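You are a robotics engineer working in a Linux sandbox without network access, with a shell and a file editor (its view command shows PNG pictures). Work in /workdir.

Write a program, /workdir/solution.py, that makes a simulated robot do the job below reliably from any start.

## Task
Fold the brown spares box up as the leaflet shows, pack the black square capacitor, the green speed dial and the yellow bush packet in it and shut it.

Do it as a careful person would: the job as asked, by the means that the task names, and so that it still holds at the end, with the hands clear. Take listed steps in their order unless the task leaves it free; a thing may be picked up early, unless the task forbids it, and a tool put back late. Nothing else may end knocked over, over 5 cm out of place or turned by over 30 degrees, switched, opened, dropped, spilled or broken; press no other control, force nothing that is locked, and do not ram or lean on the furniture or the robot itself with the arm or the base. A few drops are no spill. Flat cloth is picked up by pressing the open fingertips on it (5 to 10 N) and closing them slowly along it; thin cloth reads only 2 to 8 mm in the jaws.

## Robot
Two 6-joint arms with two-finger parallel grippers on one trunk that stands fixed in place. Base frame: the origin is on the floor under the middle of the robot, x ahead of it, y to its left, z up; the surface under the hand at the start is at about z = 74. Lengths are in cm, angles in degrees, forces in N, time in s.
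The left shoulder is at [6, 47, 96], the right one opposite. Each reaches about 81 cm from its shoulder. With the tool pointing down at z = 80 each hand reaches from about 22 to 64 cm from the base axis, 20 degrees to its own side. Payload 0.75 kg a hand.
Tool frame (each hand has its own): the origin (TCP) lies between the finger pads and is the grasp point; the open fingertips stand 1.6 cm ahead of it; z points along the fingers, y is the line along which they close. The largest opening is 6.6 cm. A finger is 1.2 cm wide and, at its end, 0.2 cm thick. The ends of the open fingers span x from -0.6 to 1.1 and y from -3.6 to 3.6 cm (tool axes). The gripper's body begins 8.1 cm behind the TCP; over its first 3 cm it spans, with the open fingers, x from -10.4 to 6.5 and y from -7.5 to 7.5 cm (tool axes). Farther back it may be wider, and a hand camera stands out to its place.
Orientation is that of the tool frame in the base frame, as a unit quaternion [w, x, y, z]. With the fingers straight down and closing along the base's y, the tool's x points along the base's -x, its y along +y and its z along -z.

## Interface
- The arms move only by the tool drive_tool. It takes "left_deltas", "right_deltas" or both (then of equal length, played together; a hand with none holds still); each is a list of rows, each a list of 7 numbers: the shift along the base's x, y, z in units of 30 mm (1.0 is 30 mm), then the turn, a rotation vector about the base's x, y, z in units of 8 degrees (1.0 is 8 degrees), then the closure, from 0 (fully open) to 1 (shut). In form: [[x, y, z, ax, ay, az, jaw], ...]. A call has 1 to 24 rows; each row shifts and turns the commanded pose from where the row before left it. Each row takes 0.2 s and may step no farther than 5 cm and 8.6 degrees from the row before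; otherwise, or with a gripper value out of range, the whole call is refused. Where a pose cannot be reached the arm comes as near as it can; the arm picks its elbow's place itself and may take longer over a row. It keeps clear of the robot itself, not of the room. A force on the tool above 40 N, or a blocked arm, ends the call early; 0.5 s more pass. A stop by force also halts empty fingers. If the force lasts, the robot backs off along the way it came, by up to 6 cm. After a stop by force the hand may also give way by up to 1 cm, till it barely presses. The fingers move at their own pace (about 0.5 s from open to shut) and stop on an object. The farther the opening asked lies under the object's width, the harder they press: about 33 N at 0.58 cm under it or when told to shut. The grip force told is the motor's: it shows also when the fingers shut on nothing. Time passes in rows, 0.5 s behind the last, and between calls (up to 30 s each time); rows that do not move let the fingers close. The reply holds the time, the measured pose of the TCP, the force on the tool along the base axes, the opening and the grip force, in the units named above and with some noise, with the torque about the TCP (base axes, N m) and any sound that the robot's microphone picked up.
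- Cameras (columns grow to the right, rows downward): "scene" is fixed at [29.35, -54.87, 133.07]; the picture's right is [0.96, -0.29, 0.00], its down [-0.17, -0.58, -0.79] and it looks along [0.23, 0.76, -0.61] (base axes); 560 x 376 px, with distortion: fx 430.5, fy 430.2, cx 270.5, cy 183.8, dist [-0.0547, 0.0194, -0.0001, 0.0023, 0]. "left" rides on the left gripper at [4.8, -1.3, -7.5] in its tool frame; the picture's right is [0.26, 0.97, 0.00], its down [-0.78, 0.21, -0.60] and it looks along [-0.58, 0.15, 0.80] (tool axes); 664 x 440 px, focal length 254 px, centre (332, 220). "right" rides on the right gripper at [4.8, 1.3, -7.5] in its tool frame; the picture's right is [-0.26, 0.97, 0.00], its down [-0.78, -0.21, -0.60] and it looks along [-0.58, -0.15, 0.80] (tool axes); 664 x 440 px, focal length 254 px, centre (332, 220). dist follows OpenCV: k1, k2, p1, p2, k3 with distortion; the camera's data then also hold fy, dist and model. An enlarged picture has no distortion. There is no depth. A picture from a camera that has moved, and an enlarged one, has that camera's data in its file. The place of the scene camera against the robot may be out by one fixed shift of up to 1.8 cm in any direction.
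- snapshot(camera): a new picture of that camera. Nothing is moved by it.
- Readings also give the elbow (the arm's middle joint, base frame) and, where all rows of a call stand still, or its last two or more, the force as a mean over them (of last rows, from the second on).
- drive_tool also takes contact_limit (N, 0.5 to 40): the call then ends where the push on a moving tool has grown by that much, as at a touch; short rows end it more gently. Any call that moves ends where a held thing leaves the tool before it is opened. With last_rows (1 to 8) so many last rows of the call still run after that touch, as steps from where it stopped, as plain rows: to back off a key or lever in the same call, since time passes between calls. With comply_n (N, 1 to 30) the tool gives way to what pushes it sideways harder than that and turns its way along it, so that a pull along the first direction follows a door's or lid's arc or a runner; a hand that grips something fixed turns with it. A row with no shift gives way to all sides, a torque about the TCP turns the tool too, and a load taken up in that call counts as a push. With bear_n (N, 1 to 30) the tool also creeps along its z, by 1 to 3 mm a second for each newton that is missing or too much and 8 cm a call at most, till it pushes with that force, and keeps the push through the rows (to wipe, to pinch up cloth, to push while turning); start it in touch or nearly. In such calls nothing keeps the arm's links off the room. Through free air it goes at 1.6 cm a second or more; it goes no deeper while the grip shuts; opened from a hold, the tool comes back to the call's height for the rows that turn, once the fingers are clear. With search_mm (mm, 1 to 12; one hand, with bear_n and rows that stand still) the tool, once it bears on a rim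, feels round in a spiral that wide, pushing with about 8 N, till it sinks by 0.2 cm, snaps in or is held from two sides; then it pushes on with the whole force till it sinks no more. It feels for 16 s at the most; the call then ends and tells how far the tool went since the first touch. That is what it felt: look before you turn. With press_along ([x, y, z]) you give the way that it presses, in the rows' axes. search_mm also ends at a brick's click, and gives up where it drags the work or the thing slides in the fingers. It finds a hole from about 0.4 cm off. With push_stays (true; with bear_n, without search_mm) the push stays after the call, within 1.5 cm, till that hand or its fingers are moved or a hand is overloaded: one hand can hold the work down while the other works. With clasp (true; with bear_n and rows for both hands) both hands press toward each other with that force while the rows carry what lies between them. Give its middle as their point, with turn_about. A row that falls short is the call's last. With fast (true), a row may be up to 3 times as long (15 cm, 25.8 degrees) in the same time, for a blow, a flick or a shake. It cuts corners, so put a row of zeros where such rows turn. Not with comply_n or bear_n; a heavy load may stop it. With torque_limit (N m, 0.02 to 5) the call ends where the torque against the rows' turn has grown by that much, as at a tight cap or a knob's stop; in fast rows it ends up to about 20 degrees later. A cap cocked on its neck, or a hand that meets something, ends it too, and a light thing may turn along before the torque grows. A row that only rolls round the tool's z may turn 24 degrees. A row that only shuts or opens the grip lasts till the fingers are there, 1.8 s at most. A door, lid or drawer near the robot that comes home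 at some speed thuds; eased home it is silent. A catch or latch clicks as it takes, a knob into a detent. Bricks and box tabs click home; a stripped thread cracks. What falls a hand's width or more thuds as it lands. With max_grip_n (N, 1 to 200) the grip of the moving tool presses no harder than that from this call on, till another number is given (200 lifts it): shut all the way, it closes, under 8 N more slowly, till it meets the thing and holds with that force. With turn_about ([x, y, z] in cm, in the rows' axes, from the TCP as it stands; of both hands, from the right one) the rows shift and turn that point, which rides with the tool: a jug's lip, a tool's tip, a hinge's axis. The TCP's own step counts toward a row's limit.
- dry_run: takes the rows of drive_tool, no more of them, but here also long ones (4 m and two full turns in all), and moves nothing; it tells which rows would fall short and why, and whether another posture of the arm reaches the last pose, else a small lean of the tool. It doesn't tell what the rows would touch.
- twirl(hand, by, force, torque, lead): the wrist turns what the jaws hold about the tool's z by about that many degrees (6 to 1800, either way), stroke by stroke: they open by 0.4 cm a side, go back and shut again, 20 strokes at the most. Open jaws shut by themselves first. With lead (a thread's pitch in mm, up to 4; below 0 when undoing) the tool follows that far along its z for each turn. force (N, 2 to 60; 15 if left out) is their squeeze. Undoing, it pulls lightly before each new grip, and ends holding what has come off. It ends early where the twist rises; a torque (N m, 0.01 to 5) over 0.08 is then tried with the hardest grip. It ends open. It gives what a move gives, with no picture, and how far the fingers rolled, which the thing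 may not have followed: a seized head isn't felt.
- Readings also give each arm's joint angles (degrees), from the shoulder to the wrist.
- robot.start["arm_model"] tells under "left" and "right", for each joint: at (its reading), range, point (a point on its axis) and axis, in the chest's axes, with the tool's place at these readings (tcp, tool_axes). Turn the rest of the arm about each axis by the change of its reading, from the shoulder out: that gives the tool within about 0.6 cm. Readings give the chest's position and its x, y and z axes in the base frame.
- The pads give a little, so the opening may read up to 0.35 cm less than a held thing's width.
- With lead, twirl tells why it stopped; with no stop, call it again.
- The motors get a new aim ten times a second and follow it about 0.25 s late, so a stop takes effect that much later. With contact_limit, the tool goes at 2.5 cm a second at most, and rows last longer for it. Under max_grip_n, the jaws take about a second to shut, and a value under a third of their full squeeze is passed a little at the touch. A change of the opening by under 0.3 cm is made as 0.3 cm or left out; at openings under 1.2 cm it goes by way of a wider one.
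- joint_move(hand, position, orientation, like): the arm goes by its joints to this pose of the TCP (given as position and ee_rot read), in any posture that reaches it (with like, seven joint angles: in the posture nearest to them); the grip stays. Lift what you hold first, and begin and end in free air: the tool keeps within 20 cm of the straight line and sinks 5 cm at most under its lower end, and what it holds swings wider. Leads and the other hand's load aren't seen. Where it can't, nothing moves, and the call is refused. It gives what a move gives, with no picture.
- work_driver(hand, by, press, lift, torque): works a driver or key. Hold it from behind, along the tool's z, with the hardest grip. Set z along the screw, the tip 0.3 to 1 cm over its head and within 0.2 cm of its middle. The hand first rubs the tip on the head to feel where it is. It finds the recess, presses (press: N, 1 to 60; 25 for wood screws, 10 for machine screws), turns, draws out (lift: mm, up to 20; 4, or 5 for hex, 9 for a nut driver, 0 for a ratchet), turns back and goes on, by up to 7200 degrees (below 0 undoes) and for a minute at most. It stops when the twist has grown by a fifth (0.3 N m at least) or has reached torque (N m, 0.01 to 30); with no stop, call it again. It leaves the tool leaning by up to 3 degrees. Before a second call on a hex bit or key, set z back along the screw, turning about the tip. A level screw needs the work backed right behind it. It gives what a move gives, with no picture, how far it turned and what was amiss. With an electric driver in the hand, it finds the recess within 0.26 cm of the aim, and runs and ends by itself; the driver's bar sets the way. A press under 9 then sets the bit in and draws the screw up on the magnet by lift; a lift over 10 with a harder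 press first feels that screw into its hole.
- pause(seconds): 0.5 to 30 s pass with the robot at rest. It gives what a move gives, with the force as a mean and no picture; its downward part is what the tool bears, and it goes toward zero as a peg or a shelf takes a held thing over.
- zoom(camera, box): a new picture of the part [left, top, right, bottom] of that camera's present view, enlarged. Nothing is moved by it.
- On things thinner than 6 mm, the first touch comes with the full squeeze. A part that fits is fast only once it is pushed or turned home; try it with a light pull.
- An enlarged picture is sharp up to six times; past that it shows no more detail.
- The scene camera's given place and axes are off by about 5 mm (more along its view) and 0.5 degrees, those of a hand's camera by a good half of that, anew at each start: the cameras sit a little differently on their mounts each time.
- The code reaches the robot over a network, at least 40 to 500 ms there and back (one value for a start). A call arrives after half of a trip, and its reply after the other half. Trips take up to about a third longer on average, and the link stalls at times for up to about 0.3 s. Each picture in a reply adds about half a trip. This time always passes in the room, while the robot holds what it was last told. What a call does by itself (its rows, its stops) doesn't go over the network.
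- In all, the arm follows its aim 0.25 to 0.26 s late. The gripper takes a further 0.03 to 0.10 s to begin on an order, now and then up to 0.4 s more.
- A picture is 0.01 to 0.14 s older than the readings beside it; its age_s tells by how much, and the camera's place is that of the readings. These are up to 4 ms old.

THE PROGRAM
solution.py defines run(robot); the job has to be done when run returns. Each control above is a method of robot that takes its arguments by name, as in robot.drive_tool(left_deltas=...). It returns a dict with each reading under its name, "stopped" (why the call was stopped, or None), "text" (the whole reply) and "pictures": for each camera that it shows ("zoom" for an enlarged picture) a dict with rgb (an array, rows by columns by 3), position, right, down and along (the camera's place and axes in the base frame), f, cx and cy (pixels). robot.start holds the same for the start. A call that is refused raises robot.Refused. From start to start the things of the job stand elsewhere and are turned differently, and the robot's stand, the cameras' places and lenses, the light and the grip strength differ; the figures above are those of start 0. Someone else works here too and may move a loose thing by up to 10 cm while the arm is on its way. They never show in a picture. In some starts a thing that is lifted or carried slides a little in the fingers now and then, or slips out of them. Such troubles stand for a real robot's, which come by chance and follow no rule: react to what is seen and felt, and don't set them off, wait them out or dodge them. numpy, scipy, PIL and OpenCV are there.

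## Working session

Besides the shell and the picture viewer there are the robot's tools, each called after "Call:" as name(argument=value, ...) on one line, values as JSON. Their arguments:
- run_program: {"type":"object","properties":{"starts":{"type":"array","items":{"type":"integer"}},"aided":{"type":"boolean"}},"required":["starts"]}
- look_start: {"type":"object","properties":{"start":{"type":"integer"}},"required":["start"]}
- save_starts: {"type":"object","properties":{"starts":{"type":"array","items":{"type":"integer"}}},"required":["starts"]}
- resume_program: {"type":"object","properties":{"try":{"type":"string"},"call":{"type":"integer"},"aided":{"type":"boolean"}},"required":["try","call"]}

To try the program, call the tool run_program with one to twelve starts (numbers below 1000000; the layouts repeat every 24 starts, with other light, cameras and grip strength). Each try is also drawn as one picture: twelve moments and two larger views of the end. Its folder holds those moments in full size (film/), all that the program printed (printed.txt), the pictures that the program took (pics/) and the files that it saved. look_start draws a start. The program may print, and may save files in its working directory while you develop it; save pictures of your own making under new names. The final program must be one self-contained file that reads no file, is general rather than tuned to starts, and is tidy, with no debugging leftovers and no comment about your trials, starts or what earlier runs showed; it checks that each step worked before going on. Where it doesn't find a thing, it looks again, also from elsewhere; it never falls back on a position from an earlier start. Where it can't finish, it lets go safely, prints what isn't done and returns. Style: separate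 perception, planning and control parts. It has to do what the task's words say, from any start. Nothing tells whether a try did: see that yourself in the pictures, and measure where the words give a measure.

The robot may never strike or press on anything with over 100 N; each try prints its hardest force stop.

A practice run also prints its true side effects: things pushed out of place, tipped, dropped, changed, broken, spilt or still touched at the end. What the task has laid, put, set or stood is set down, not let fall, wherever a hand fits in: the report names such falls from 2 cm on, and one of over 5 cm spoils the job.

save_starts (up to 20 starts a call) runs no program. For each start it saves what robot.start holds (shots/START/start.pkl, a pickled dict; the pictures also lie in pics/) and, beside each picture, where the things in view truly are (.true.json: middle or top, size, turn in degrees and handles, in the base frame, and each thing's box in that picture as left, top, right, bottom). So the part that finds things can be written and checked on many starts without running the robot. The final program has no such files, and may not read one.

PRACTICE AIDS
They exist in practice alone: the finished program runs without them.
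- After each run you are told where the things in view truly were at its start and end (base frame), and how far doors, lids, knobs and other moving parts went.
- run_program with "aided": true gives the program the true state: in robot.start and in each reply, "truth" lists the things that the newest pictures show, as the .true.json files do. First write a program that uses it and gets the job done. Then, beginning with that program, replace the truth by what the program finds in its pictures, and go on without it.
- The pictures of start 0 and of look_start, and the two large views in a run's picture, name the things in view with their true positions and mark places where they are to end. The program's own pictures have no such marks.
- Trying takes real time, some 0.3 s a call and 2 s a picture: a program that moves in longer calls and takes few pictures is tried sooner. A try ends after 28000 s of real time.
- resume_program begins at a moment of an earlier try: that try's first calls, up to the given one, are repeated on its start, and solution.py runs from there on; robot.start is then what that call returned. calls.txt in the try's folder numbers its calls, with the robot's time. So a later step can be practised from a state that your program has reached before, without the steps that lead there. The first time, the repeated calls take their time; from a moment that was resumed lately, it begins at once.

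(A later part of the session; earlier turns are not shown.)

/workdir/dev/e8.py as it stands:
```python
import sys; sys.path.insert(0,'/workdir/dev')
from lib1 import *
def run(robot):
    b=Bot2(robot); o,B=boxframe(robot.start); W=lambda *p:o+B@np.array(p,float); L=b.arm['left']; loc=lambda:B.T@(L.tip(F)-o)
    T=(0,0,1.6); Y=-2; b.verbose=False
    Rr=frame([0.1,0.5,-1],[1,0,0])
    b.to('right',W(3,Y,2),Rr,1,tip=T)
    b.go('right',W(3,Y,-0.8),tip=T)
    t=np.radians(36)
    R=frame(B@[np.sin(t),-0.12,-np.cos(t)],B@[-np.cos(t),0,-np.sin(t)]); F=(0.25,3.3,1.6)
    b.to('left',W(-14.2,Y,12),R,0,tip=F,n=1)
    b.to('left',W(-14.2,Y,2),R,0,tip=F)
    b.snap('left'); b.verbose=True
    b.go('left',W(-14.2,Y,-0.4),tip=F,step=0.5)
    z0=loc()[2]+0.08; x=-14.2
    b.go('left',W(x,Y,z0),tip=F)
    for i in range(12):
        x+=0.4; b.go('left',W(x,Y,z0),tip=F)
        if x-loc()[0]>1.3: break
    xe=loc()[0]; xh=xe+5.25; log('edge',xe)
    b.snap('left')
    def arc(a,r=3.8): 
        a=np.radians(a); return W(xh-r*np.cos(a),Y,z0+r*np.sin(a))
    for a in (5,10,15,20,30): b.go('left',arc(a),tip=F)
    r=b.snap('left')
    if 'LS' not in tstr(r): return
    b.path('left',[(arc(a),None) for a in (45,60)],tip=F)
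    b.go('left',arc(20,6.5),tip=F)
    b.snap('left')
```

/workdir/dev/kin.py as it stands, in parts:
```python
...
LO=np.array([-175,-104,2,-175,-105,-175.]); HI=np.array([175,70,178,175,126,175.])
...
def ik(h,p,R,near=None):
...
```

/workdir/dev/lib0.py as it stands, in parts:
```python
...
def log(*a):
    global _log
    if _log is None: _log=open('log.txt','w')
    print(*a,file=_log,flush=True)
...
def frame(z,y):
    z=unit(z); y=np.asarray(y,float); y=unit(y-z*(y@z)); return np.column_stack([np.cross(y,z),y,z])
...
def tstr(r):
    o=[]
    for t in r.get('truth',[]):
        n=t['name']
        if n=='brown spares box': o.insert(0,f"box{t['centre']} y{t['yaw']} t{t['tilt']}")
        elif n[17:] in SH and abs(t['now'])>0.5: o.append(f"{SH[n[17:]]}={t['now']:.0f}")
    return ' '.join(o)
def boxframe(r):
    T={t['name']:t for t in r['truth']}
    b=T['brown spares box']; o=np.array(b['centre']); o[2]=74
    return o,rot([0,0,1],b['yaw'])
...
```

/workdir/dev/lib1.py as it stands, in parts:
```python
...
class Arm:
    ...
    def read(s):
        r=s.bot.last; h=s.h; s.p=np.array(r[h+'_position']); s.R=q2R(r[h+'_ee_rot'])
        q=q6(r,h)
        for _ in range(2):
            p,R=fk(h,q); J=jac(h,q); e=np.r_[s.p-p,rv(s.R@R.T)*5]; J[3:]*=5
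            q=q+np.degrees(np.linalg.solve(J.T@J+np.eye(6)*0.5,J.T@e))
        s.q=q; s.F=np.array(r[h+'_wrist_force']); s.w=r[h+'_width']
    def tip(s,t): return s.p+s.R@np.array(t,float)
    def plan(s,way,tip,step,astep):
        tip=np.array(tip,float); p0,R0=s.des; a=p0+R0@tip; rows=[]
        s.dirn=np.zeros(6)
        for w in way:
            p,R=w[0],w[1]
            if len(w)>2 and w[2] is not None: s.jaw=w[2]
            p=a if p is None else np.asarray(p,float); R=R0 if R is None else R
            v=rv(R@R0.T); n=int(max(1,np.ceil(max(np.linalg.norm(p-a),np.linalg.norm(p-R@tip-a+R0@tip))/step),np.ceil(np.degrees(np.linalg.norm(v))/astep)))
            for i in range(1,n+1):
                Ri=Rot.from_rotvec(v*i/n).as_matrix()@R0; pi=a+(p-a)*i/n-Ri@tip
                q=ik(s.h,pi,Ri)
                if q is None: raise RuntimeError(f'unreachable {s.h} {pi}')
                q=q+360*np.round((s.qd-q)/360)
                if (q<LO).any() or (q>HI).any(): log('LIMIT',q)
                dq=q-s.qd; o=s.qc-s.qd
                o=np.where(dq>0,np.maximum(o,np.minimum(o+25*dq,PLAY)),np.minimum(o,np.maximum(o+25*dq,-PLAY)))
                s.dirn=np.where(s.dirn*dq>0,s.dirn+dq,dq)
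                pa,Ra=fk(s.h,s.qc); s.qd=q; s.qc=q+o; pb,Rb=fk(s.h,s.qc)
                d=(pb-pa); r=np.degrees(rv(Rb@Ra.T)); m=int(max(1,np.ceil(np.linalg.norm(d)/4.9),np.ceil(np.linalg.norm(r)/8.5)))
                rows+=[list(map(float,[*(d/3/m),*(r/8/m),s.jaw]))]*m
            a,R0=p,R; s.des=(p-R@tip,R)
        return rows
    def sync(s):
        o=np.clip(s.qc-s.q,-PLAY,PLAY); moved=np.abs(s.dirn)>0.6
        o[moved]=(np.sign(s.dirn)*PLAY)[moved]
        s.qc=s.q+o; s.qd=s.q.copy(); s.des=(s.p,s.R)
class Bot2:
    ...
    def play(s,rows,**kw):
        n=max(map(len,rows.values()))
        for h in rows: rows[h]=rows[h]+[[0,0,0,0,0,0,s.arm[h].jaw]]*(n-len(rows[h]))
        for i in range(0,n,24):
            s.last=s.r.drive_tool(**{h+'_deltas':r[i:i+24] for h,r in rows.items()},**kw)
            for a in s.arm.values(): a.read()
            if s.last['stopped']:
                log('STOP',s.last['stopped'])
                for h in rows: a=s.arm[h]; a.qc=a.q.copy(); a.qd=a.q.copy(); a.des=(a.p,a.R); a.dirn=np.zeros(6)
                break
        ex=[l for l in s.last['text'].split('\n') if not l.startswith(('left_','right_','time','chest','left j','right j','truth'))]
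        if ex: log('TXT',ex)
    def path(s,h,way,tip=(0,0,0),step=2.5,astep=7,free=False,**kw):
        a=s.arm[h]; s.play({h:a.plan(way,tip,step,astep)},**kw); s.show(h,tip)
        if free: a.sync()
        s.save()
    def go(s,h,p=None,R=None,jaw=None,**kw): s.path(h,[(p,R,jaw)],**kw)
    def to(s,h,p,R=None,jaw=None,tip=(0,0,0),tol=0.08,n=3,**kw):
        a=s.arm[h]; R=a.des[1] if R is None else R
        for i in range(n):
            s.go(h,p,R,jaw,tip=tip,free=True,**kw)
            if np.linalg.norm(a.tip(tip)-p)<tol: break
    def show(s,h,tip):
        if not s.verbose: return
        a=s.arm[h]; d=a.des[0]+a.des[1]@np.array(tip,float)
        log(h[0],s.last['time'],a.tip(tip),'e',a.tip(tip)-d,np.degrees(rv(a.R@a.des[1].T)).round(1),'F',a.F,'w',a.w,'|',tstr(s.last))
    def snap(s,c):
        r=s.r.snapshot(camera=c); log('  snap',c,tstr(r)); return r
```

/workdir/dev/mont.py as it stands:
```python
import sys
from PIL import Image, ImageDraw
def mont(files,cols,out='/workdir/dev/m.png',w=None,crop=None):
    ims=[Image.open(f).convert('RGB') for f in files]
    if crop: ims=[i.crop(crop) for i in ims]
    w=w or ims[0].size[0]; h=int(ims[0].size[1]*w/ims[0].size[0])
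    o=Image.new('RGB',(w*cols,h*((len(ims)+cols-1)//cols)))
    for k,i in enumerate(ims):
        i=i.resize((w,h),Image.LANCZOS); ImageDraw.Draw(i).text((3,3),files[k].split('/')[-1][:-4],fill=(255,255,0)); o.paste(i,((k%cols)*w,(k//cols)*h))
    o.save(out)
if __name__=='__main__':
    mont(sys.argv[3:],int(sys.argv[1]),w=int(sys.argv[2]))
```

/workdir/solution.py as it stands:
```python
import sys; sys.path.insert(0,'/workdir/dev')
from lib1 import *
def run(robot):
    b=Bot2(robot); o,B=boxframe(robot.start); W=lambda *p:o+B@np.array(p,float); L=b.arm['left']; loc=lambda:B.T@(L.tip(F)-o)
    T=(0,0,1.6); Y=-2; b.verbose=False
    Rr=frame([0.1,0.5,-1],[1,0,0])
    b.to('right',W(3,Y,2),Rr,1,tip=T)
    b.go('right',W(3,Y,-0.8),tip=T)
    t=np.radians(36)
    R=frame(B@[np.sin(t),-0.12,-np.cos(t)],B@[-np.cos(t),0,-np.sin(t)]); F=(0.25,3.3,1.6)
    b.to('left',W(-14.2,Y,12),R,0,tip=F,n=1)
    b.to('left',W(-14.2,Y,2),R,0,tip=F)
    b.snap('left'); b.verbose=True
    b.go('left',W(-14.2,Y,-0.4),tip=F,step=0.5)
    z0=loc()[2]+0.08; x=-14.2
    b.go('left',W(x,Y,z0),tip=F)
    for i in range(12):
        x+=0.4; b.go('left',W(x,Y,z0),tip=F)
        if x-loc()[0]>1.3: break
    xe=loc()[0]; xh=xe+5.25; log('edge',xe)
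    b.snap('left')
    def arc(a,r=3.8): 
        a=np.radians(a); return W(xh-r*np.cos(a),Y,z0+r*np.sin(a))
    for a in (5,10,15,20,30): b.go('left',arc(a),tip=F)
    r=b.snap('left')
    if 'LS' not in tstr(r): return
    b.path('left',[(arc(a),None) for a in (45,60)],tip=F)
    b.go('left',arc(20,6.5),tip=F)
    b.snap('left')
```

```bash
cd /workdir; d=$(ls -d runs/*|tail -1); cat $d/log.txt | cut -c1-220
```

```text
LIMIT [ 71.73  18.23 107.11 -46.8   41.51 185.95]
TXT ['left hand out of reach, approached as far as the arm can: row 13 (row 13: joint 6 at its end (1 is at the shoulder); short by 1.3 cm and 5.0 degrees)']
LIMIT [ 70.66  18.78 108.65 -45.59  39.38 180.89]
LIMIT [ 70.92  21.6  109.43 -49.72  37.13 187.06]
LIMIT [ 71.19  24.61 109.88 -54.24  35.22 193.6 ]
LIMIT [ 71.46  27.81 110.   -59.05  33.67 200.41]
LIMIT [ 71.73  31.16 109.79 -64.03  32.5  207.37]
TXT ['left hand out of reach, approached as far as the arm can: row 1 (row 1: joint 6 at its end (1 is at the shoulder); short by 1.9 cm and 1.0 degrees)']
LIMIT [ 70.62  19.41 108.53 -45.77  39.   180.84]
LIMIT [ 70.9   22.08 109.3  -49.89  36.87 187.04]
LIMIT [ 71.17  24.94 109.77 -54.36  35.06 193.59]
LIMIT [ 71.45  27.98 109.93 -59.11  33.6  200.41]
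LIMIT [ 71.73  31.16 109.79 -64.03  32.5  207.37]
TXT ['left hand out of reach, approached as far as the arm can: row 1 (row 1: joint 6 at its end (1 is at the shoulder); short by 1.7 cm and 1.0 degrees)']
LIMIT [ 70.59  20.52 108.79 -46.9   38.05 182.54]
LIMIT [ 70.96  23.82 109.56 -52.21  35.68 190.42]
LIMIT [ 71.34  27.38 109.9  -57.98  33.82 198.77]
LIMIT [ 71.73  31.16 109.79 -64.03  32.5  207.37]
TXT ['left hand out of reach, approached as far as the arm can: row 1 (row 1: joint 6 at its end (1 is at the shoulder); short by 2.1 cm and 2.0 degrees)']
  snap left box[42.5, 6.5, 74.1] y-6.0 t0
LIMIT [ 70.13  18.63 107.67 -42.54  40.12 175.96]
LIMIT [ 70.16  19.25 107.82 -43.17  39.56 176.8 ]
LIMIT [ 70.18  19.88 107.96 -43.82  39.02 177.66]
LIMIT [ 70.2   20.52 108.08 -44.48  38.48 178.53]
LIMIT [ 70.23  21.17 108.18 -45.16  37.96 179.41]
LIMIT [ 70.25  21.82 108.27 -45.85  37.45 180.3 ]
LIMIT [ 70.27  22.49 108.35 -46.56  36.95 181.21]
LIMIT [ 70.3   23.17 108.41 -47.28  36.46 182.13]
LIMIT [ 70.32  23.85 108.46 -48.01  35.98 183.06]
LIMIT [ 70.34  24.54 108.49 -48.76  35.52 184.  ]
LIMIT [ 70.36  25.24 108.5  -49.53  35.06 184.95]
LIMIT [ 70.39  25.94 108.5  -50.3   34.62 185.91]
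LIMIT [ 70.41  26.66 108.48 -51.09  34.19 186.89]
LIMIT [ 70.43  27.38 108.45 -51.89  33.77 187.87]
LIMIT [ 70.46  28.11 108.4  -52.7   33.37 188.86]
LIMIT [ 70.48  28.84 108.34 -53.52  32.98 189.86]
LIMIT [ 70.5   29.58 108.26 -54.34  32.6  190.87]
LIMIT [ 70.52  30.33 108.17 -55.18  32.24 191.88]
LIMIT [ 70.55  31.08 108.06 -56.03  31.88 192.9 ]
LIMIT [ 70.57  31.84 107.94 -56.88  31.54 193.92]
LIMIT [ 70.59  32.61 107.8  -57.74  31.22 194.95]
LIMIT [ 70.61  33.38 107.65 -58.61  30.91 195.98]
LIMIT [ 70.64  34.15 107.48 -59.48  30.61 197.01]
LIMIT [ 70.66  34.93 107.29 -60.35  30.32 198.04]
TXT ['left hand out of reach, approached as far as the arm can: row 3 (row 3: joint 6 at its end (1 is at the shoulder); short by 0.6 cm and 1.0 degrees)']
l 13.0 [28.06  6.7  84.46] e [ 0.09  1.11 10.86] [ 0.3  0.6 -0.1] F [-1.3  2.8  0.9] w 6.6 | box[42.5, 6.5, 74.1] y-6.0 t0
LIMIT [ 70.66  31.74 107.49 -56.13  31.89 193.12]
LIMIT [ 70.66  28.7  107.39 -52.17  33.74 188.41]
LIMIT [ 70.66  25.81 106.99 -48.53  35.84 183.98]
LIMIT [ 70.66  23.1  106.29 -45.23  38.17 179.84]
LIMIT [ 70.66  20.59 105.29 -42.27  40.7  176.02]
l 14.6 [28.24  6.22 95.53] e [ 0.27  0.63 10.99] [-0.   0.7  0.3] F [-0.1  0.1 -2.4] w 6.6 | box[42.5, 6.5, 74.1] y-6.0 t0
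LIMIT [ 70.15  20.86 104.85 -42.08  40.56 175.37]
l 15.4 [28.81  6.42 95.6 ] e [ 0.45  0.86 11.06] [-0.1  0.7  0.6] F [-1.3  2.1  0.1] w 6.6 | box[42.5, 6.5, 74.1] y-6.0 t0
l 16.2 [29.16  6.54 95.39] e [ 0.39  1.03 10.84] [0.2 0.8 0.6] F [-2.3  3.   0.2] w 6.6 | box[42.5, 6.5, 74.1] y-6.0 t0
l 17.0 [29.56  6.52 95.33] e [ 0.4   1.05 10.79] [0.4 0.8 0.6] F [-1.1  3.4 -0.4] w 6.6 | box[42.5, 6.5, 74.1] y-6.0 t0
l 17.8 [29.94  6.47 95.31] e [ 0.38  1.04 10.77] [0.5 0.8 0.5] F [-1.6  4.2  0.7] w 6.6 | box[42.5, 6.6, 74.1] y-6.0 t0
l 18.6 [30.36  6.43 95.33] e [ 0.41  1.04 10.79] [0.3 0.8 0.6] F [-2.3  4.1 -0.4] w 6.6 | box[42.6, 6.6, 74.1] y-6.0 t0
l 19.4 [30.76  6.4  95.29] e [ 0.41  1.05 10.75] [0.3 0.8 0.6] F [-2.1  3.6 -0.8] w 6.6 | box[42.6, 6.6, 74.1] y-6.0 t0
l 20.2 [31.15  6.34 95.25] e [ 0.39  1.04 10.71] [0.3 0.8 0.5] F [-1.7  3.5 -0.7] w 6.6 | box[42.6, 6.6, 74.1] y-6.0 t0
l 21.0 [31.53  6.31 95.29] e [ 0.37  1.05 10.75] [0.3 0.8 0.5] F [-2.8  3.7 -0.5] w 6.6 | box[42.6, 6.6, 74.1] y-6.0 t0
l 21.8 [31.93  6.2  95.32] e [ 0.38  0.98 10.78] [0.2 0.9 0.5] F [-2.   4.6 -0.6] w 6.6 | box[42.6, 6.6, 74.1] y-6.0 t0
l 22.6 [32.29  6.23 95.3 ] e [ 0.34  1.05 10.75] [0.3 1.  0.5] F [-2.7  3.7 -0.9] w 6.6 | box[42.6, 6.6, 74.1] y-6.0 t0
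l 23.4 [32.69  6.14 95.3 ] e [ 0.34  1.   10.76] [0.2 0.9 0.5] F [-1.4  3.9  0.1] w 6.6 | box[42.6, 6.6, 74.1] y-6.0 t0
l 24.2 [33.08  6.13 95.28] e [ 0.34  1.03 10.74] [0.2 0.9 0.5] F [-1.4  3.1 -1.2] w 6.6 | box[42.6, 6.6, 74.1] y-6.0 t0
edge -9.173281172889341
  snap left box[42.6, 6.6, 74.1] y-6.0 t0
l 25.1 [34.83  6.04 95.57] e [ 0.41  1.12 10.69] [0.1 1.  0.6] F [-2.2  3.9 -0.5] w 6.6 | box[42.6, 6.6, 74.1] y-6.0 t0
l 25.9 [35.1   5.74 96.47] e [ 0.64  0.83 11.27] [-0.2  0.7  0.8] F [ 0.   1.7 -1.8] w 6.6 | box[42.6, 6.6, 74.1] y-6.0 t0
l 26.8 [35.16  5.61 96.88] e [ 0.62  0.71 11.35] [-0.3  0.6  0.7] F [ 0.1  2.3 -2.5] w 6.6 | box[42.6, 6.6, 74.1] y-6.0 t0
l 27.6 [35.23  5.59 97.17] e [ 0.6   0.7  11.32] [-0.2  0.5  0.6] F [-1.   0.9 -2. ] w 6.6 | box[42.6, 6.6, 74.1] y-6.0 t0
l 28.4 [35.51  5.66 97.73] e [ 0.59  0.79 11.29] [-0.1  0.5  0.6] F [-0.6  1.8 -1.9] w 6.6 | box[42.6, 6.6, 74.1] y-6.0 t0
  snap left box[42.6, 6.6, 74.1] y-6.0 t0
```

```bash
cd /workdir; python - <<'EOF'
s=open('dev/lib1.py').read()
s=s.replace("if (q<LO).any() or (q>HI).any(): log('LIMIT',q)","if (q<LO).any() or (q>HI).any(): raise RuntimeError(f'limit {s.h} {q}')")
s=s.replace("if ex: log('TXT',ex)","if ex:\n            log('TXT',ex)\n            if any('out of reach' in l or 'would meet' in l for l in ex): raise RuntimeError('short')")
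open('dev/lib1.py','w').write(s)
s=open('dev/e8.py').read()
s=s.replace("B@[-np.cos(t),0,-np.sin(t)]); F=(0.25,3.3,1.6)","B@[np.cos(t),0,np.sin(t)]); F=(0.25,-3.3,1.6)")
open('dev/e8.py','w').write(s)
EOF
cp dev/e8.py solution.py
```

```text
(no output)
```

Call:
run_program(starts=[19], aided=true)

```text
start 19: the program crashed; ended at 11 s after 6 calls; force stops 0; side effects: parcel is still touched; picture: runs/017_start19/film.png
truly, at the start (base frame, cm): brown spares box middle [42.3, 6.1, 74.1], turned -6.0 degrees; black square capacitor middle [61.2, 16.7, 74.9], turned -112.0 degrees; brown spares box inside top [42.3, 6.3, 74.3], turned -6.0 degrees; green speed dial middle [55.4, -13.1, 74.9], turned -7.0 degrees; yellow bush packet middle [62.4, 8.5, 74.9], turned 84.0 degrees; brown spares box left front ear middle [30.4, -3.5, 74.1], turned to -0.0 degrees (shut 90.0, open 0.0); brown spares box wall top middle [40.9, -7.6, 74.1], turned to -0.0 degrees (shut 90.0, open 0.0); brown spares box inner wall middle [40.6, -10.6, 74.1], turned to -0.0 degrees (shut 90.0, open 0.0); brown spares box front wall middle [41.2, -4.7, 74.1], turned to -0.0 degrees (shut 90.0, open 0.0); brown spares box left side middle [31.5, 7.2, 74.1], turned to -0.0 degrees (shut 90.0, open 0.0); brown spares box left back ear middle [32.6, 17.9, 74.1], turned to 0.0 degrees (shut 90.0, open 0.0); brown spares box left lid wing middle [34.7, 28.4, 74.1], turned to 0.0 degrees (shut 90.0, open 0.0); brown spares box back wall middle [43.3, 16.9, 74.1], turned to -0.0 degrees (shut 90.0, open 0.0); brown spares box lid middle [44.4, 27.1, 74.1], turned to 0.0 degrees (shut 90.0, open 0.0); brown spares box right front ear middle [51.9, -5.7, 74.1],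 turned to -0.0 degrees (shut 90.0, open 0.0); brown spares box right side middle [53.0, 5.0, 74.1], turned to -0.0 degrees (shut 90.0, open 0.0)
truly, at the end (base frame, cm): brown spares box middle [42.5, 6.4, 74.1], turned -6.0 degrees; black square capacitor middle [61.2, 16.7, 74.9], turned -112.0 degrees; brown spares box inside top [42.5, 6.6, 74.3], turned -6.0 degrees; yellow bush packet middle [62.4, 8.5, 74.9], turned 84.0 degrees; brown spares box left side middle [31.7, 7.5, 74.2], turned to 0.0 degrees (shut 90.0, open 0.0); brown spares box right side middle [53.2, 5.4, 74.2], turned to 0.0 degrees (shut 90.0, open 0.0); brown spares box front wall middle [41.4, -4.3, 74.2], turned to 0.0 degrees (shut 90.0, open 0.0); brown spares box left front ear middle [30.7, -3.2, 74.2], turned to 0.0 degrees (shut 90.0, open 0.0); brown spares box right front ear middle [52.1, -5.3, 74.2], turned to 0.0 degrees (shut 90.0, open 0.0); brown spares box wall top middle [41.1, -7.3, 74.2], turned to -0.0 degrees (shut 90.0, open 0.0); brown spares box back wall middle [43.5, 17.2, 74.1], turned to 0.0 degrees (shut 90.0, open 0.0); brown spares box inner wall middle [40.8, -10.3, 74.2], turned to -0.0 degrees (shut 90.0, open 0.0); brown spares box left back ear middle [32.8, 18.2, 74.2], turned to 0.0 degrees (shut 90.0, open 0.0); brown spares box right back ear middle [54.3, 16.1, 74.2], turned to 0.0 degrees (shut 90.0, open 0.0); brown spares box lid middle [44.6, 27.4, 74.1], turned to -0.0 degrees (shut 90.0, open 0.0); brown spares box right lid wing middle [54.3, 26.8, 74.2], turned to 0.0 degrees (shut 90.0, open 0.0)
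truly, parts that move: brown spares box left front ear turns from 90 (shut) to 0 (open) degrees: -0 at the start, -0 to -0 on the way, 0 at the end; brown spares box wall top turns from 90 (shut) to 0 (open) degrees: -0 at the start, -0 to -0 on the way, -0 at the end; brown spares box inner wall turns from 90 (shut) to 0 (open) degrees: -0 at the start, -0 to -0 on the way, -0 at the end; brown spares box front wall turns from 90 (shut) to 0 (open) degrees: -0 at the start, -0 to -0 on the way, 0 at the end; brown spares box left side turns from 90 (shut) to 0 (open) degrees: -0 at the start, -0 to -0 on the way, 0 at the end; brown spares box left back ear turns from 90 (shut) to 0 (open) degrees: 0 at the start, 0 to 0 on the way, 0 at the end; brown spares box left lid wing turns from 90 (shut) to 0 (open) degrees: 0 at the start, 0 to 0 on the way, 0 at the end; brown spares box back wall turns from 90 (shut) to 0 (open) degrees: -0 at the start, -0 to -0 on the way, 0 at the end
Traceback (most recent call last):
  File "solution.py", line 12, in run
    b.to('left',W(-14.2,Y,2),R,0,tip=F)
    ~~~~^^^^^^^^^^^^^^^^^^^^^^^^^^^^^^^
  File "/workdir/dev/lib1.py", line 74, in to
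    s.go(h,p,R,jaw,tip=tip,free=True,**kw)
    ~~~~^^^^^^^^^^^^^^^^^^^^^^^^^^^^^^^^^^
  File "/workdir/dev/lib1.py", line 70, in go
    def go(s,h,p=None,R=None,jaw=None,**kw): s.path(h,[(p,R,jaw)],**kw)
                                             ~~~~~~^^^^^^^^^^^^^^^^^^^^
  File "/workdir/dev/lib1.py", line 67, in path
    a=s.arm[h]; s.play({h:a.plan(way,tip,step,astep)},**kw); s.show(h,tip)
                ~~~~~~^^^^^^^^^^^^^^^^^^^^^^^^^^^^^^^^^^^^^
  File "/workdir/dev/lib1.py", line 65, in play
    if any('out of reach' in l or 'would meet' in l for l in ex): raise RuntimeError('short')
                                                                  ^^^^^^^^^^^^^^^^^^^^^^^^^^^
RuntimeError: short
```

```bash
cd /workdir; d=$(ls -d runs/*|tail -1); cat $d/log.txt | cut -c1-220 | tail -40
```

```text
TXT ["left hand out of reach, approached as far as the arm can: row 4 (row 4: the arm would meet the robot's body; short by 0.6 cm and 0.0 degrees)"]
```

```bash
cd /workdir; cat > dev/lib2.py <<'EOF'
from lib1 import *
T=(0,0,1.6)
def pick(h,p,z,n,tipf):
    """orientation with tool z, and pad normal n of the working finger; choose finger by roll limit"""
    best=None
    for sg in (1,-1):
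        R=frame(z,-sg*np.asarray(n)); F=tipf(sg); q=ik(h,p-R@F,R)
        if q is None: continue
        if best is None or abs(q[5])<best[0]: best=(abs(q[5]),R,F,q)
    return best[1],best[2]
class Ex(Bot2):
    def setbox(s,r=None):
        s.o,s.B=boxframe(r or s.last)
    def W(s,*p): return s.o+s.B@np.array(p,float)
    def loc(s,h,F): return s.B.T@(s.arm[h].tip(F)-s.o)
    def hold(s,h,x,y,z=None,n=(1,0,0),depth=0.8):
        v=s.verbose; s.verbose=False
        R,F=pick(h,s.W(x,y,0),z,n,lambda sg:np.array([0.25,0,1.6]))
        s.to(h,s.W(x,y,2.5),R,1,tip=F,n=2); s.go(h,s.W(x,y,-depth),tip=F); s.verbose=v
        s.show(h,F)
    def pry(s,h,e,d,tilt=50,lag=1.5,skew=0):
        """e: edge point (box xy), d: push direction (box xy)"""
        v=s.verbose; s.verbose=False
        e=np.r_[e,0.]; d=np.r_[d,0.]; t=np.radians(tilt); up=np.array([0,0,1.])
        z=d*np.sin(t)-up*np.cos(t)+np.cross(up,d)*skew; n=d*np.cos(t)+up*np.sin(t)
        R,F=pick(h,s.W(*e),s.B@z,s.B@n,lambda sg:np.array([0.25,sg*3.3,1.6]))
        P=lambda a,zz:s.W(*(e+d*a+up*zz))
        s.to(h,P(-1.4,8),R,0,tip=F,n=1); s.to(h,P(-1.4,1.5),R,0,tip=F)
        s.snap(h)
        s.go(h,P(-1.4,-0.5),tip=F,step=0.5); z0=s.loc(h,F)[2]+0.05; a=-1.4
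        al=lambda:(s.loc(h,F)-e)@d
        s.go(h,P(a,z0),tip=F)
        for i in range(12):
            a+=0.45; s.go(h,P(a,z0),tip=F)
            if a-al()>lag: break
        ae=al(); log('z0',z0,'edge at',ae,'cmd',a); s.show(h,F)
        s.verbose=v
        return F,ae,z0,P
EOF
cat > dev/e9.py <<'EOF'
import sys; sys.path.insert(0,'/workdir/dev')
from lib2 import *
def run(robot):
    b=Ex(robot); b.setbox(); h='right'
    b.hold('left',10.5,3,z=[0.25,-0.45,-1])
    F,ae,z0,P=b.pry(h,(10.6,-13.7),(0,1))
    def arc(a,r=4.2):
        a=np.radians(a); return P(ae+5.9-r*np.cos(a),z0+r*np.sin(a))
    for a in (5,10,20,30): b.go(h,arc(a),tip=F)
    b.snap(h)
    b.go(h,arc(5,7.5),tip=F)
    for top in (45,60,75,90,105,120,140,160):
        b.path(h,[(arc(a,4.2),None) for a in np.linspace(top-40,top,4)],tip=F)
        b.path(h,[(arc(a,4.2),None) for a in np.linspace(top,top*0.3-10,4)],tip=F)
        if top in(90,140): b.snap(h); log(tstr(robot.pause(seconds=10)))
    b.snap(h)
EOF
cp dev/e9.py solution.py
```

```text
(no output)
```

Call:
run_program(starts=[15], aided=true)

```text
start 15: the program crashed; ended at 56 s after 40 calls; force stops 0; side effects: parcel right side is still touched; picture: runs/018_start15/film.png
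truly, at the start (base frame, cm): brown spares box middle [36.2, 13.9, 74.1], turned -3.0 degrees; black square capacitor middle [59.9, 21.8, 74.9], turned -24.0 degrees; brown spares box inside top [36.2, 14.1, 74.3], turned -3.0 degrees; green speed dial middle [61.3, 13.7, 74.9], turned 66.0 degrees; yellow bush packet middle [58.9, 0.2, 74.9], turned 102.0 degrees; brown spares box inner wall middle [35.2, -2.8, 74.1], turned to -0.0 degrees (shut 90.0, open 0.0); brown spares box wall top middle [35.4, 0.1, 74.1], turned to -0.0 degrees (shut 90.0, open 0.0); brown spares box front wall middle [35.6, 3.1, 74.1], turned to -0.0 degrees (shut 90.0, open 0.0); brown spares box back wall middle [36.8, 24.7, 74.1], turned to -0.0 degrees (shut 90.0, open 0.0); brown spares box left front ear middle [24.8, 3.8, 74.1], turned to -0.0 degrees (shut 90.0, open 0.0); brown spares box right front ear middle [46.3, 2.6, 74.1], turned to -0.0 degrees (shut 90.0, open 0.0); brown spares box left back ear middle [26.1, 25.3, 74.1], turned to 0.0 degrees (shut 90.0, open 0.0); brown spares box right back ear middle [47.6, 24.0, 74.1], turned to 0.0 degrees (shut 90.0, open 0.0); brown spares box left side middle [25.4, 14.6, 74.1], turned to -0.0 degrees (shut 90.0, open 0.0); brown spares box lid middle [37.5, 35.0, 74.1], turned to 0.0 degrees (shut 90.0, open 0.0); brown spares box right side middle [47.0, 13.3, 74.1], turned to -0.0 degrees (shut 90.0, open 0.0)
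truly, at the end (base frame, cm): brown spares box middle [37.3, 13.4, 74.1], turned -3.0 degrees; black square capacitor middle [59.9, 21.8, 74.9], turned -24.0 degrees; brown spares box inside top [37.3, 13.5, 74.3], turned -3.0 degrees; green speed dial middle [61.3, 13.7, 74.9], turned 66.0 degrees; yellow bush packet middle [58.9, 0.2, 74.9], turned 102.0 degrees; brown spares box right side middle [48.1, 12.9, 74.1], turned to -0.0 degrees (shut 90.0, open 0.0); brown spares box right front ear middle [47.6, 2.1, 74.2], turned to 0.0 degrees (shut 90.0, open 0.0); brown spares box right back ear middle [48.6, 23.6, 74.2], turned to 0.1 degrees (shut 90.0, open 0.0); brown spares box front wall middle [36.8, 2.5, 74.2], turned to -0.0 degrees (shut 90.0, open 0.0); brown spares box back wall middle [37.8, 24.2, 74.1], turned to 0.0 degrees (shut 90.0, open 0.0); brown spares box wall top middle [36.7, -0.4, 74.2], turned to -0.0 degrees (shut 90.0, open 0.0); brown spares box inner wall middle [36.6, -3.4, 74.2], turned to -0.0 degrees (shut 90.0, open 0.0); brown spares box right lid wing middle [48.0, 34.4, 74.2], turned to 0.0 degrees (shut 90.0, open 0.0); brown spares box lid middle [38.2, 34.5, 74.2], turned to -0.0 degrees (shut 90.0, open 0.0); brown spares box left side middle [26.5, 13.8, 74.2], turned to 0.0 degrees (shut 90.0, open 0.0); brown spares box left front ear middle [26.1, 3.1, 74.2], turned to -0.0 degrees (shut 90.0, open 0.0)
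truly, parts that move: brown spares box inner wall turns from 90 (shut) to 0 (open) degrees: -0 at the start, -0 to -0 on the way, -0 at the end; brown spares box wall top turns from 90 (shut) to 0 (open) degrees: -0 at the start, -0 to -0 on the way, -0 at the end; brown spares box front wall turns from 90 (shut) to 0 (open) degrees: -0 at the start, -0 to -0 on the way, -0 at the end; brown spares box back wall turns from 90 (shut) to 0 (open) degrees: -0 at the start, -0 to -0 on the way, 0 at the end; brown spares box left front ear turns from 90 (shut) to 0 (open) degrees: -0 at the start, -0 to -0 on the way, -0 at the end; brown spares box right front ear turns from 90 (shut) to 0 (open) degrees: -0 at the start, -0 to -0 on the way, 0 at the end; brown spares box left back ear turns from 90 (shut) to 0 (open) degrees: 0 at the start, 0 to 0 on the way, 0 at the end; brown spares box right back ear turns from 90 (shut) to 0 (open) degrees: 0 at the start, 0 to 0.1 on the way, 0.1 at the end
Traceback (most recent call last):
  File "solution.py", line 13, in run
    b.path(h,[(arc(a,4.2),None) for a in np.linspace(top-40,top,4)],tip=F)
    ~~~~~~^^^^^^^^^^^^^^^^^^^^^^^^^^^^^^^^^^^^^^^^^^^^^^^^^^^^^^^^^^^^^^^^
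  File "/workdir/dev/lib1.py", line 67, in path
    a=s.arm[h]; s.play({h:a.plan(way,tip,step,astep)},**kw); s.show(h,tip)
                          ~~~~~~^^^^^^^^^^^^^^^^^^^^
  File "/workdir/dev/lib1.py", line 29, in plan
    if (q<LO).any() or (q>HI).any(): raise RuntimeError(f'limit {s.h} {q}')
                                     ^^^^^^^^^^^^^^^^^^^^^^^^^^^^^^^^^^^^^^
RuntimeError: limit right [47.62 70.43 31.01 43.29 45.12 28.53]
```

```bash
cd /workdir; d=$(ls -d runs/*|tail -1); cat $d/log.txt | cut -c1-220 | tail -40
```

```text
l 5.4 [47.32 15.76 74.4 ] e [ 0.47 -0.59  1.2 ] [-1.2 -0.9  0.2] F [-8.1  6.5 20.2] w 0.0 | box[36.8, 13.5, 74.1] y-3.0 t0
  snap right box[36.9, 13.4, 74.1] y-3.0 t0
z0 0.3443932980670211 edge at 3.802673817688653 cmd 4.000000000000001
r 25.2 [45.95  5.18 74.67] e [-0.41  0.   -0.04] [-0.  -0.1  0.2] F [-4.7 -3.7  2. ] w 6.59 | box[37.2, 13.4, 74.1] y-2.0 t0
r 26.1 [46.1   5.28 74.94] e [-0.26  0.06 -0.13] [-0.1 -0.   0.1] F [ 0.  -0.1 -2.2] w 6.59 | box[37.2, 13.4, 74.1] y-2.0 t0
r 26.9 [46.14  5.25 75.06] e [-0.23 -0.16 -0.72] [-0.4  0.3 -0. ] F [ 0.2  0.2 -2.7] w 6.59 | box[37.3, 13.4, 74.1] y-2.0 t0
r 27.8 [46.19  5.63 75.79] e [-0.19 -0.09 -0.65] [-0.4  0.2 -0.1] F [ 0.   0.1 -2.7] w 6.59 | box[37.3, 13.4, 74.1] y-2.0 t0
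  snap right box[37.3, 13.4, 74.1] y-2.0 t0
r 29.1 [46.03  1.66 74.52] e [-0.16 -0.23 -0.47] [-0.2  0.4 -0.2] F [ 5.8  3.6 -2.6] w 6.59 | box[37.3, 13.4, 74.1] y-2.0 t0
r 30.8 [46.24  6.25 76.73] e [-0.18 -0.13 -0.58] [-0.4  0.1  0. ] F [-3.9 -4.   1.3] w 6.59 | box[37.3, 13.4, 74.1] y-2.0 t0
r 32.2 [46.33  4.91 74.46] e [-0.03 -0.26 -0.14] [-0.1  0.3  0.1] F [-0.1 -1.3  2.8] w 6.59 | box[37.3, 13.4, 74.1] y-2.0 t0
r 33.8 [46.43  7.29 77.68] e [-0.04  0.04 -0.3 ] [-0.2  0.1  0. ] F [-4.4 -3.5  2. ] w 6.59 | box[37.3, 13.4, 74.1] y-2.0 t0
r 35.3 [46.37  5.09 74.58] e [ 0.01 -0.11 -0.35] [-0.4 -0.   0.1] F [0.1 0.8 0.8] w 6.59 | box[37.3, 13.4, 74.1] y-2.0 t0
r 36.8 [46.51  8.26 77.96] e [-0.   -0.01 -0.44] [-0.3 -0.1  0.2] F [-5.5 -5.3  0.6] w 6.59 | box[37.3, 13.4, 74.1] y-2.0 t0
r 38.5 [46.24  4.91 74.78] e [-0.12 -0.35 -0.48] [-0.6  0.2 -0.2] F [1.4 0.9 0.6] w 6.59 | box[37.3, 13.4, 74.1] y-2.0 t0
r 40.2 [46.59  9.27 78.06] e [ 0.02 -0.08 -0.48] [-0.4 -0.1  0.2] F [-5.1 -5.7  1.4] w 6.59 | box[37.3, 13.4, 74.1] y-2.0 t0
r 41.6 [46.27  4.95 74.38] e [-0.1  -0.39 -1.19] [-0.6  0.6  0. ] F [ 5.2  5.  -0.3] w 6.53 | box[37.3, 13.4, 74.1] y-2.0 t0
  snap right box[37.3, 13.4, 74.1] y-2.0 t0
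box[37.3, 13.4, 74.1] y-2.0 t0
r 54.2 [46.47 10.28 78.08] e [-0.16 -0.15 -0.33] [-0.5 -0.   0.1] F [-5.3 -5.9  1.4] w 6.59 | box[37.3, 13.4, 74.1] y-3.0 t0
r 55.7 [46.43  5.09 75.14] e [ 0.06 -0.36 -0.74] [-0.8  0.4 -0.1] F [ 5.7  5.7 -2.8] w 6.59 | box[37.3, 13.4, 74.1] y-3.0 t0
```

```bash
cd /workdir; d=runs/018_start15; ls $d/pics $d/film; python dev/mont.py 2 600 $d/pics/*right.png $d/film/04*.png
```

```text
runs/018_start15/film:
00_0s.png
01_5s.png
02_11s.png
03_11s.png
04_16s.png
05_22s.png
06_27s.png
07_32s.png
08_39s.png
09_39s.png
10_52s.png
11_56s.png

runs/018_start15/pics:
000_left.json
000_left.png
000_right.json
000_right.png
000_scene.json
000_scene.png
010_right.json
010_right.png
032_right.json
032_right.png
044_right.json
044_right.png
```

View /workdir/dev/m.png

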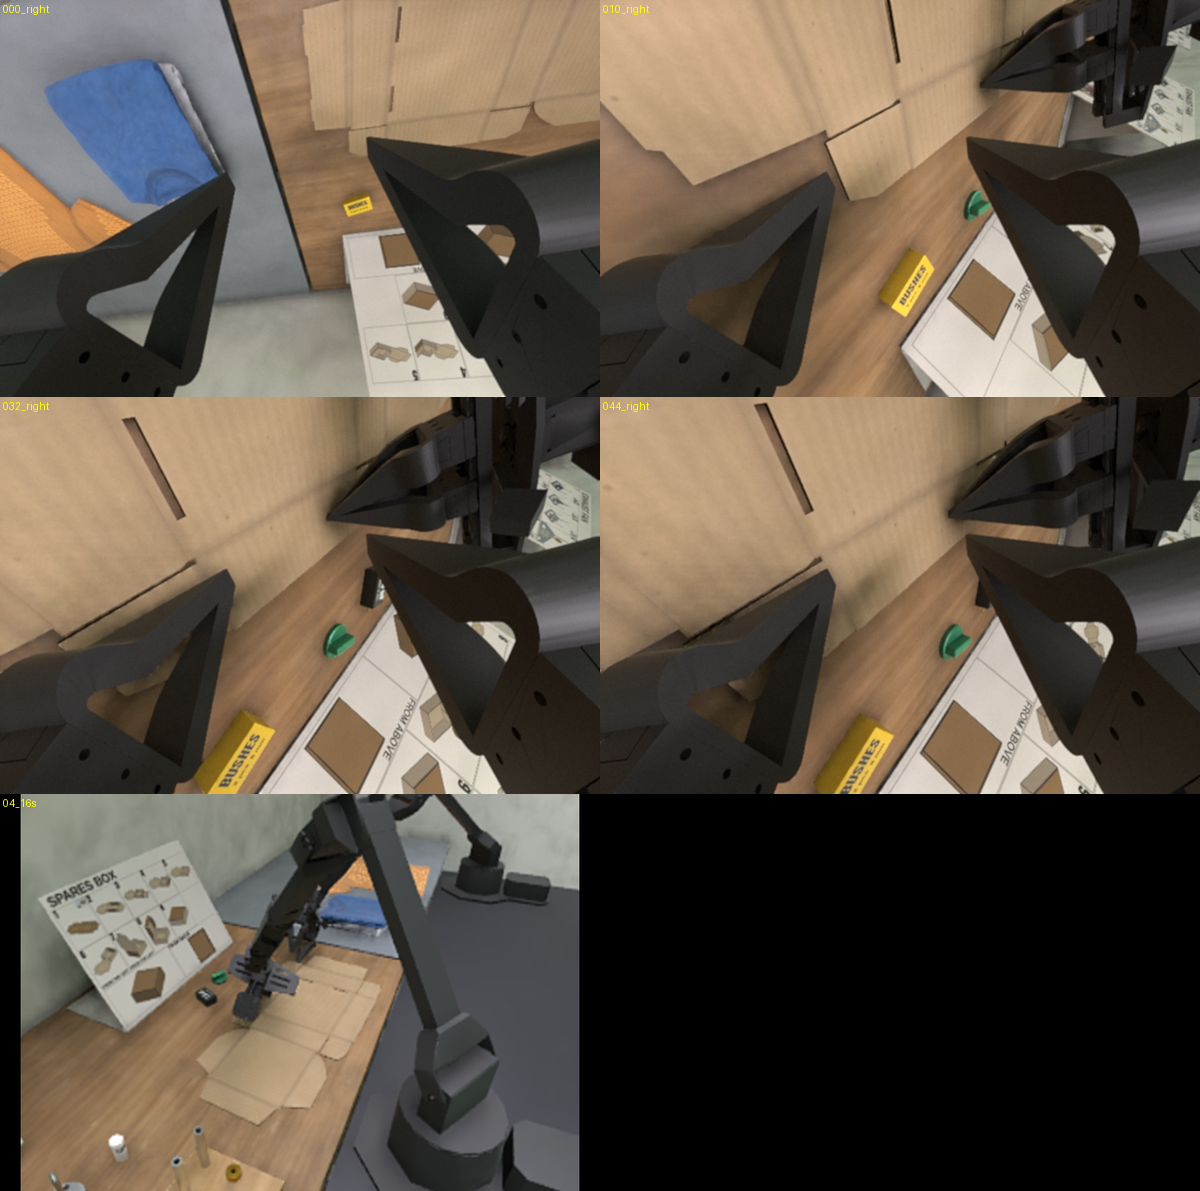

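```bash
cd /workdir; cat > dev/e9.py <<'EOF'
import sys; sys.path.insert(0,'/workdir/dev')
from lib2 import *
def run(robot):
    b=Ex(robot); b.setbox(); h='right'; s=b
    b.hold('left',10.5,3,z=[0.25,-0.45,-1],depth=0.3)
    b.setbox(); b.verbose=False
    e=np.array([10.6,-13.7,0]); d=np.array([0,1.,0]); t=np.radians(50); up=np.array([0,0,1.])
    z=d*np.sin(t)-up*np.cos(t); n=d*np.cos(t)+up*np.sin(t)
    R,F=pick(h,s.W(*e),s.B@z,s.B@n,lambda sg:np.array([0.25,sg*3.3,1.6]))
    P=lambda a,zz:s.W(*(e+d*a+up*zz))
    s.to(h,P(-1.6,8),R,0,tip=F,n=1); s.to(h,P(-1.6,1.0),R,0,tip=F)
    s.snap(h); b.verbose=True; s.show(h,F)
    def raw(v,n=1,**kw):
        s.play({h:[[*map(float,np.array(v)/3/n),0,0,0,0]]*n},**kw); a=s.arm[h]; log(s.last['time'],s.loc(h,F)-e,a.F,tstr(s.last))
    K=dict(bear_n=2,press_along=[0,0,-1])
    raw([0,0,0],8,**K); raw([0,0,0],8,**K)
    for i in range(6): raw(s.B@d*0.6,4,**K)
    s.snap(h)
    for i in range(8): raw(s.B@(d*0.1+up*0.3),1)
    s.snap(h)
EOF
cp dev/e9.py solution.py
```

```text
(no output)
```

Call:
run_program(starts=[15], aided=true)

```text
start 15: the program ran to its end; ended at 33 s after 26 calls; force stops 0; side effects: parcel right side is still touched; parcel right front ear is still touched; picture: runs/019_start15/film.png
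truly, at the start (base frame, cm): brown spares box middle [36.2, 13.9, 74.1], turned -3.0 degrees; black square capacitor middle [59.9, 21.8, 74.9], turned -24.0 degrees; brown spares box inside top [36.2, 14.1, 74.3], turned -3.0 degrees; green speed dial middle [61.3, 13.7, 74.9], turned 66.0 degrees; yellow bush packet middle [58.9, 0.2, 74.9], turned 102.0 degrees; brown spares box inner wall middle [35.2, -2.8, 74.1], turned to -0.0 degrees (shut 90.0, open 0.0); brown spares box wall top middle [35.4, 0.1, 74.1], turned to -0.0 degrees (shut 90.0, open 0.0); brown spares box front wall middle [35.6, 3.1, 74.1], turned to -0.0 degrees (shut 90.0, open 0.0); brown spares box back wall middle [36.8, 24.7, 74.1], turned to -0.0 degrees (shut 90.0, open 0.0); brown spares box left front ear middle [24.8, 3.8, 74.1], turned to -0.0 degrees (shut 90.0, open 0.0); brown spares box right front ear middle [46.3, 2.6, 74.1], turned to -0.0 degrees (shut 90.0, open 0.0); brown spares box left back ear middle [26.1, 25.3, 74.1], turned to 0.0 degrees (shut 90.0, open 0.0); brown spares box right back ear middle [47.6, 24.0, 74.1], turned to 0.0 degrees (shut 90.0, open 0.0); brown spares box left side middle [25.4, 14.6, 74.1], turned to -0.0 degrees (shut 90.0, open 0.0); brown spares box lid middle [37.5, 35.0, 74.1], turned to 0.0 degrees (shut 90.0, open 0.0); brown spares box right side middle [47.0, 13.3, 74.1], turned to -0.0 degrees (shut 90.0, open 0.0)
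truly, at the end (base frame, cm): brown spares box middle [37.2, 13.5, 74.1], turned -1.0 degrees; black square capacitor middle [59.9, 21.8, 74.9], turned -24.0 degrees; brown spares box inside top [37.2, 13.7, 74.3], turned -1.0 degrees; green speed dial middle [61.3, 13.7, 74.9], turned 66.0 degrees; yellow bush packet middle [58.9, 0.2, 74.9], turned 102.0 degrees; brown spares box right side middle [48.0, 13.3, 74.1], turned to -0.0 degrees (shut 90.0, open 0.0); brown spares box right front ear middle [47.8, 2.5, 74.3], turned to 3.3 degrees (shut 90.0, open 0.0); brown spares box right back ear middle [48.3, 24.0, 74.2], turned to 0.0 degrees (shut 90.0, open 0.0); brown spares box back wall middle [37.5, 24.4, 74.1], turned to 0.0 degrees (shut 90.0, open 0.0); brown spares box wall top middle [36.9, -0.3, 74.2], turned to -0.0 degrees (shut 90.0, open 0.0); brown spares box front wall middle [37.0, 2.7, 74.2], turned to 0.0 degrees (shut 90.0, open 0.0); brown spares box inner wall middle [36.8, -3.2, 74.2], turned to -0.0 degrees (shut 90.0, open 0.0); brown spares box right lid wing middle [47.5, 34.8, 74.2], turned to 0.0 degrees (shut 90.0, open 0.0); brown spares box lid middle [37.7, 34.7, 74.2], turned to -0.0 degrees (shut 90.0, open 0.0); brown spares box left side middle [26.4, 13.8, 74.2], turned to -0.0 degrees (shut 90.0, open 0.0); brown spares box left back ear middle [26.7, 24.6, 74.2], turned to 0.0 degrees (shut 90.0, open 0.0)
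truly, parts that move: brown spares box inner wall turns from 90 (shut) to 0 (open) degrees: -0 at the start, -0 to -0 on the way, -0 at the end; brown spares box wall top turns from 90 (shut) to 0 (open) degrees: -0 at the start, -0 to -0 on the way, -0 at the end; brown spares box front wall turns from 90 (shut) to 0 (open) degrees: -0 at the start, -0 to -0 on the way, 0 at the end; brown spares box back wall turns from 90 (shut) to 0 (open) degrees: -0 at the start, -0 to -0 on the way, 0 at the end; brown spares box left front ear turns from 90 (shut) to 0 (open) degrees: -0 at the start, -0 to -0 on the way, -0 at the end; brown spares box right front ear turns from 90 (shut) to 0 (open) degrees: -0 at the start, -0 to 3.3 on the way, 3.3 at the end; brown spares box left back ear turns from 90 (shut) to 0 (open) degrees: 0 at the start, 0 to 0 on the way, 0 at the end; brown spares box right back ear turns from 90 (shut) to 0 (open) degrees: 0 at the start, 0 to 0 on the way, 0 at the end
```

```bash
cd /workdir; d=$(ls -d runs/*|tail -1); cat $d/log.txt | cut -c1-260 | tail -40
```

```text
l 5.4 [47.1  15.89 74.42] e [ 0.26 -0.45  0.72] [-1.  -0.8 -0.3] F [-6.3  5.4 14.7] w 0.0 | box[36.6, 13.6, 74.2] y-3.0 t0
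  snap right box[36.7, 13.5, 74.1] y-3.0 t0
r 11.2 [46.52 -2.31 74.72] e [0. 0. 0.] [0. 0. 0.] F [ 3.4  1.4 -2.4] w 6.59 | box[36.7, 13.5, 74.1] y-3.0 t0
13.7 [ 0.29 -1.51  0.43] [-2.5 -2.   1.7] box[36.7, 13.5, 74.1] y-3.0 t0
16.0 [ 0.34 -1.5   0.33] [-3.8 -3.5  4.6] box[36.7, 13.5, 74.1] y-3.0 t0
17.5 [ 0.42 -1.03  0.32] [-5.5 -5.7  4.6] box[36.7, 13.5, 74.1] y-3.0 t0
19.0 [ 0.62 -0.54  0.28] [-2.6 -4.1  3.7] box[36.8, 13.5, 74.1] y-3.0 t0
20.4 [ 0.87 -0.15  0.3 ] [-4.  -6.4  3.6] box[36.8, 13.5, 74.1] y-3.0 t0
21.9 [ 1.47 -0.14  0.27] [-3.9 -7.7  4.4] box[36.8, 13.5, 74.1] y-3.0 t0
23.4 [1.9  0.03 0.27] [ -4.5 -10.7   4.3] box[37.0, 13.5, 74.1] y-3.0 t0
24.9 [2.31 0.21 0.25] [ -4.6 -10.8   4.8] box[37.1, 13.5, 74.1] y-2.0 t0
  snap right box[37.1, 13.5, 74.1] y-2.0 t0
25.9 [2.39 0.24 0.25] [ -5.1 -10.5   1.9] box[37.2, 13.5, 74.2] y-1.0 t0
26.8 [2.39 0.24 0.25] [-2.2 -8.4  2.3] box[37.2, 13.5, 74.1] y-1.0 t0
27.7 [2.38 0.23 0.27] [-2.4 -8.7  0.3] box[37.2, 13.5, 74.1] y-1.0 t0
28.5 [2.39 0.26 0.32] [ -2.8 -10.2  -0.7] box[37.2, 13.5, 74.1] y-1.0 t0 RFE=1
29.4 [2.41 0.26 0.34] [ 0.3 -7.  -1.2] box[37.2, 13.5, 74.1] y-1.0 t0 RFE=1
30.3 [2.38 0.24 0.42] [-1.2 -8.  -1.9] box[37.2, 13.5, 74.1] y-1.0 t0 RFE=2
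31.2 [2.39 0.24 0.47] [-1.2 -8.  -1.6] box[37.2, 13.5, 74.1] y-1.0 t0 RFE=2
32.1 [2.42 0.25 0.49] [-0.1 -7.5 -2. ] box[37.2, 13.5, 74.1] y-1.0 t0 RFE=3
  snap right box[37.2, 13.5, 74.1] y-1.0 t0 RFE=3
```

```bash
cd /workdir; tail -3 runs/019_start15/calls.txt | cut -c1-200; cat > dev/e10.py <<'EOF'
import sys; sys.path.insert(0,'/workdir/dev')
from lib2 import *
def run(robot):
    b=Ex(robot); b.setbox(); h='right'; s=b; A=s.arm[h]; up=np.array([0,0,1.]); d=np.array([0,1.,0])
    F=np.array([0.25,3.3,1.6]); 
    if A.tip(F)[2]>A.tip(F*[1,-1,1])[2]: F=F*[1,-1,1]
    e=np.array([10.6,-13.7,0])
    def raw(v,n=1,**kw):
        s.play({h:[[*map(float,np.array(v)/3/n),0,0,0,0]]*n},**kw); log(s.last['time'],s.loc(h,F)-e,A.F,tstr(s.last))
    for i in range(8): raw(s.B@(up*0.4+[-.15,0,0]),1)
    s.snap(h)
    A.dirn=np.zeros(6); A.sync()
    P=lambda a,zz:s.W(*(e+d*a+up*zz+[0.3,0,0]))
    def arc(a,r=4.2):
        a=np.radians(a); return P(5.9-r*np.cos(a),0.3+r*np.sin(a))
    b.go(h,arc(15),tip=F,free=True)
    for top in (30,45,60,75,90,105,120):
        b.path(h,[(arc(a,4.2),None) for a in np.linspace(top-30,top,4)],tip=F)
        b.path(h,[(arc(a,4.2),None) for a in np.linspace(top,top*0.3-3,4)],tip=F)
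        if top in(90,120): b.snap(h); log(tstr(robot.pause(seconds=10)))
    b.snap(h)
EOF
cp dev/e10.py solution.py
```

```text
24 31.2 s drive_tool
25 32.1 s drive_tool
26 32.2 s snapshot
```

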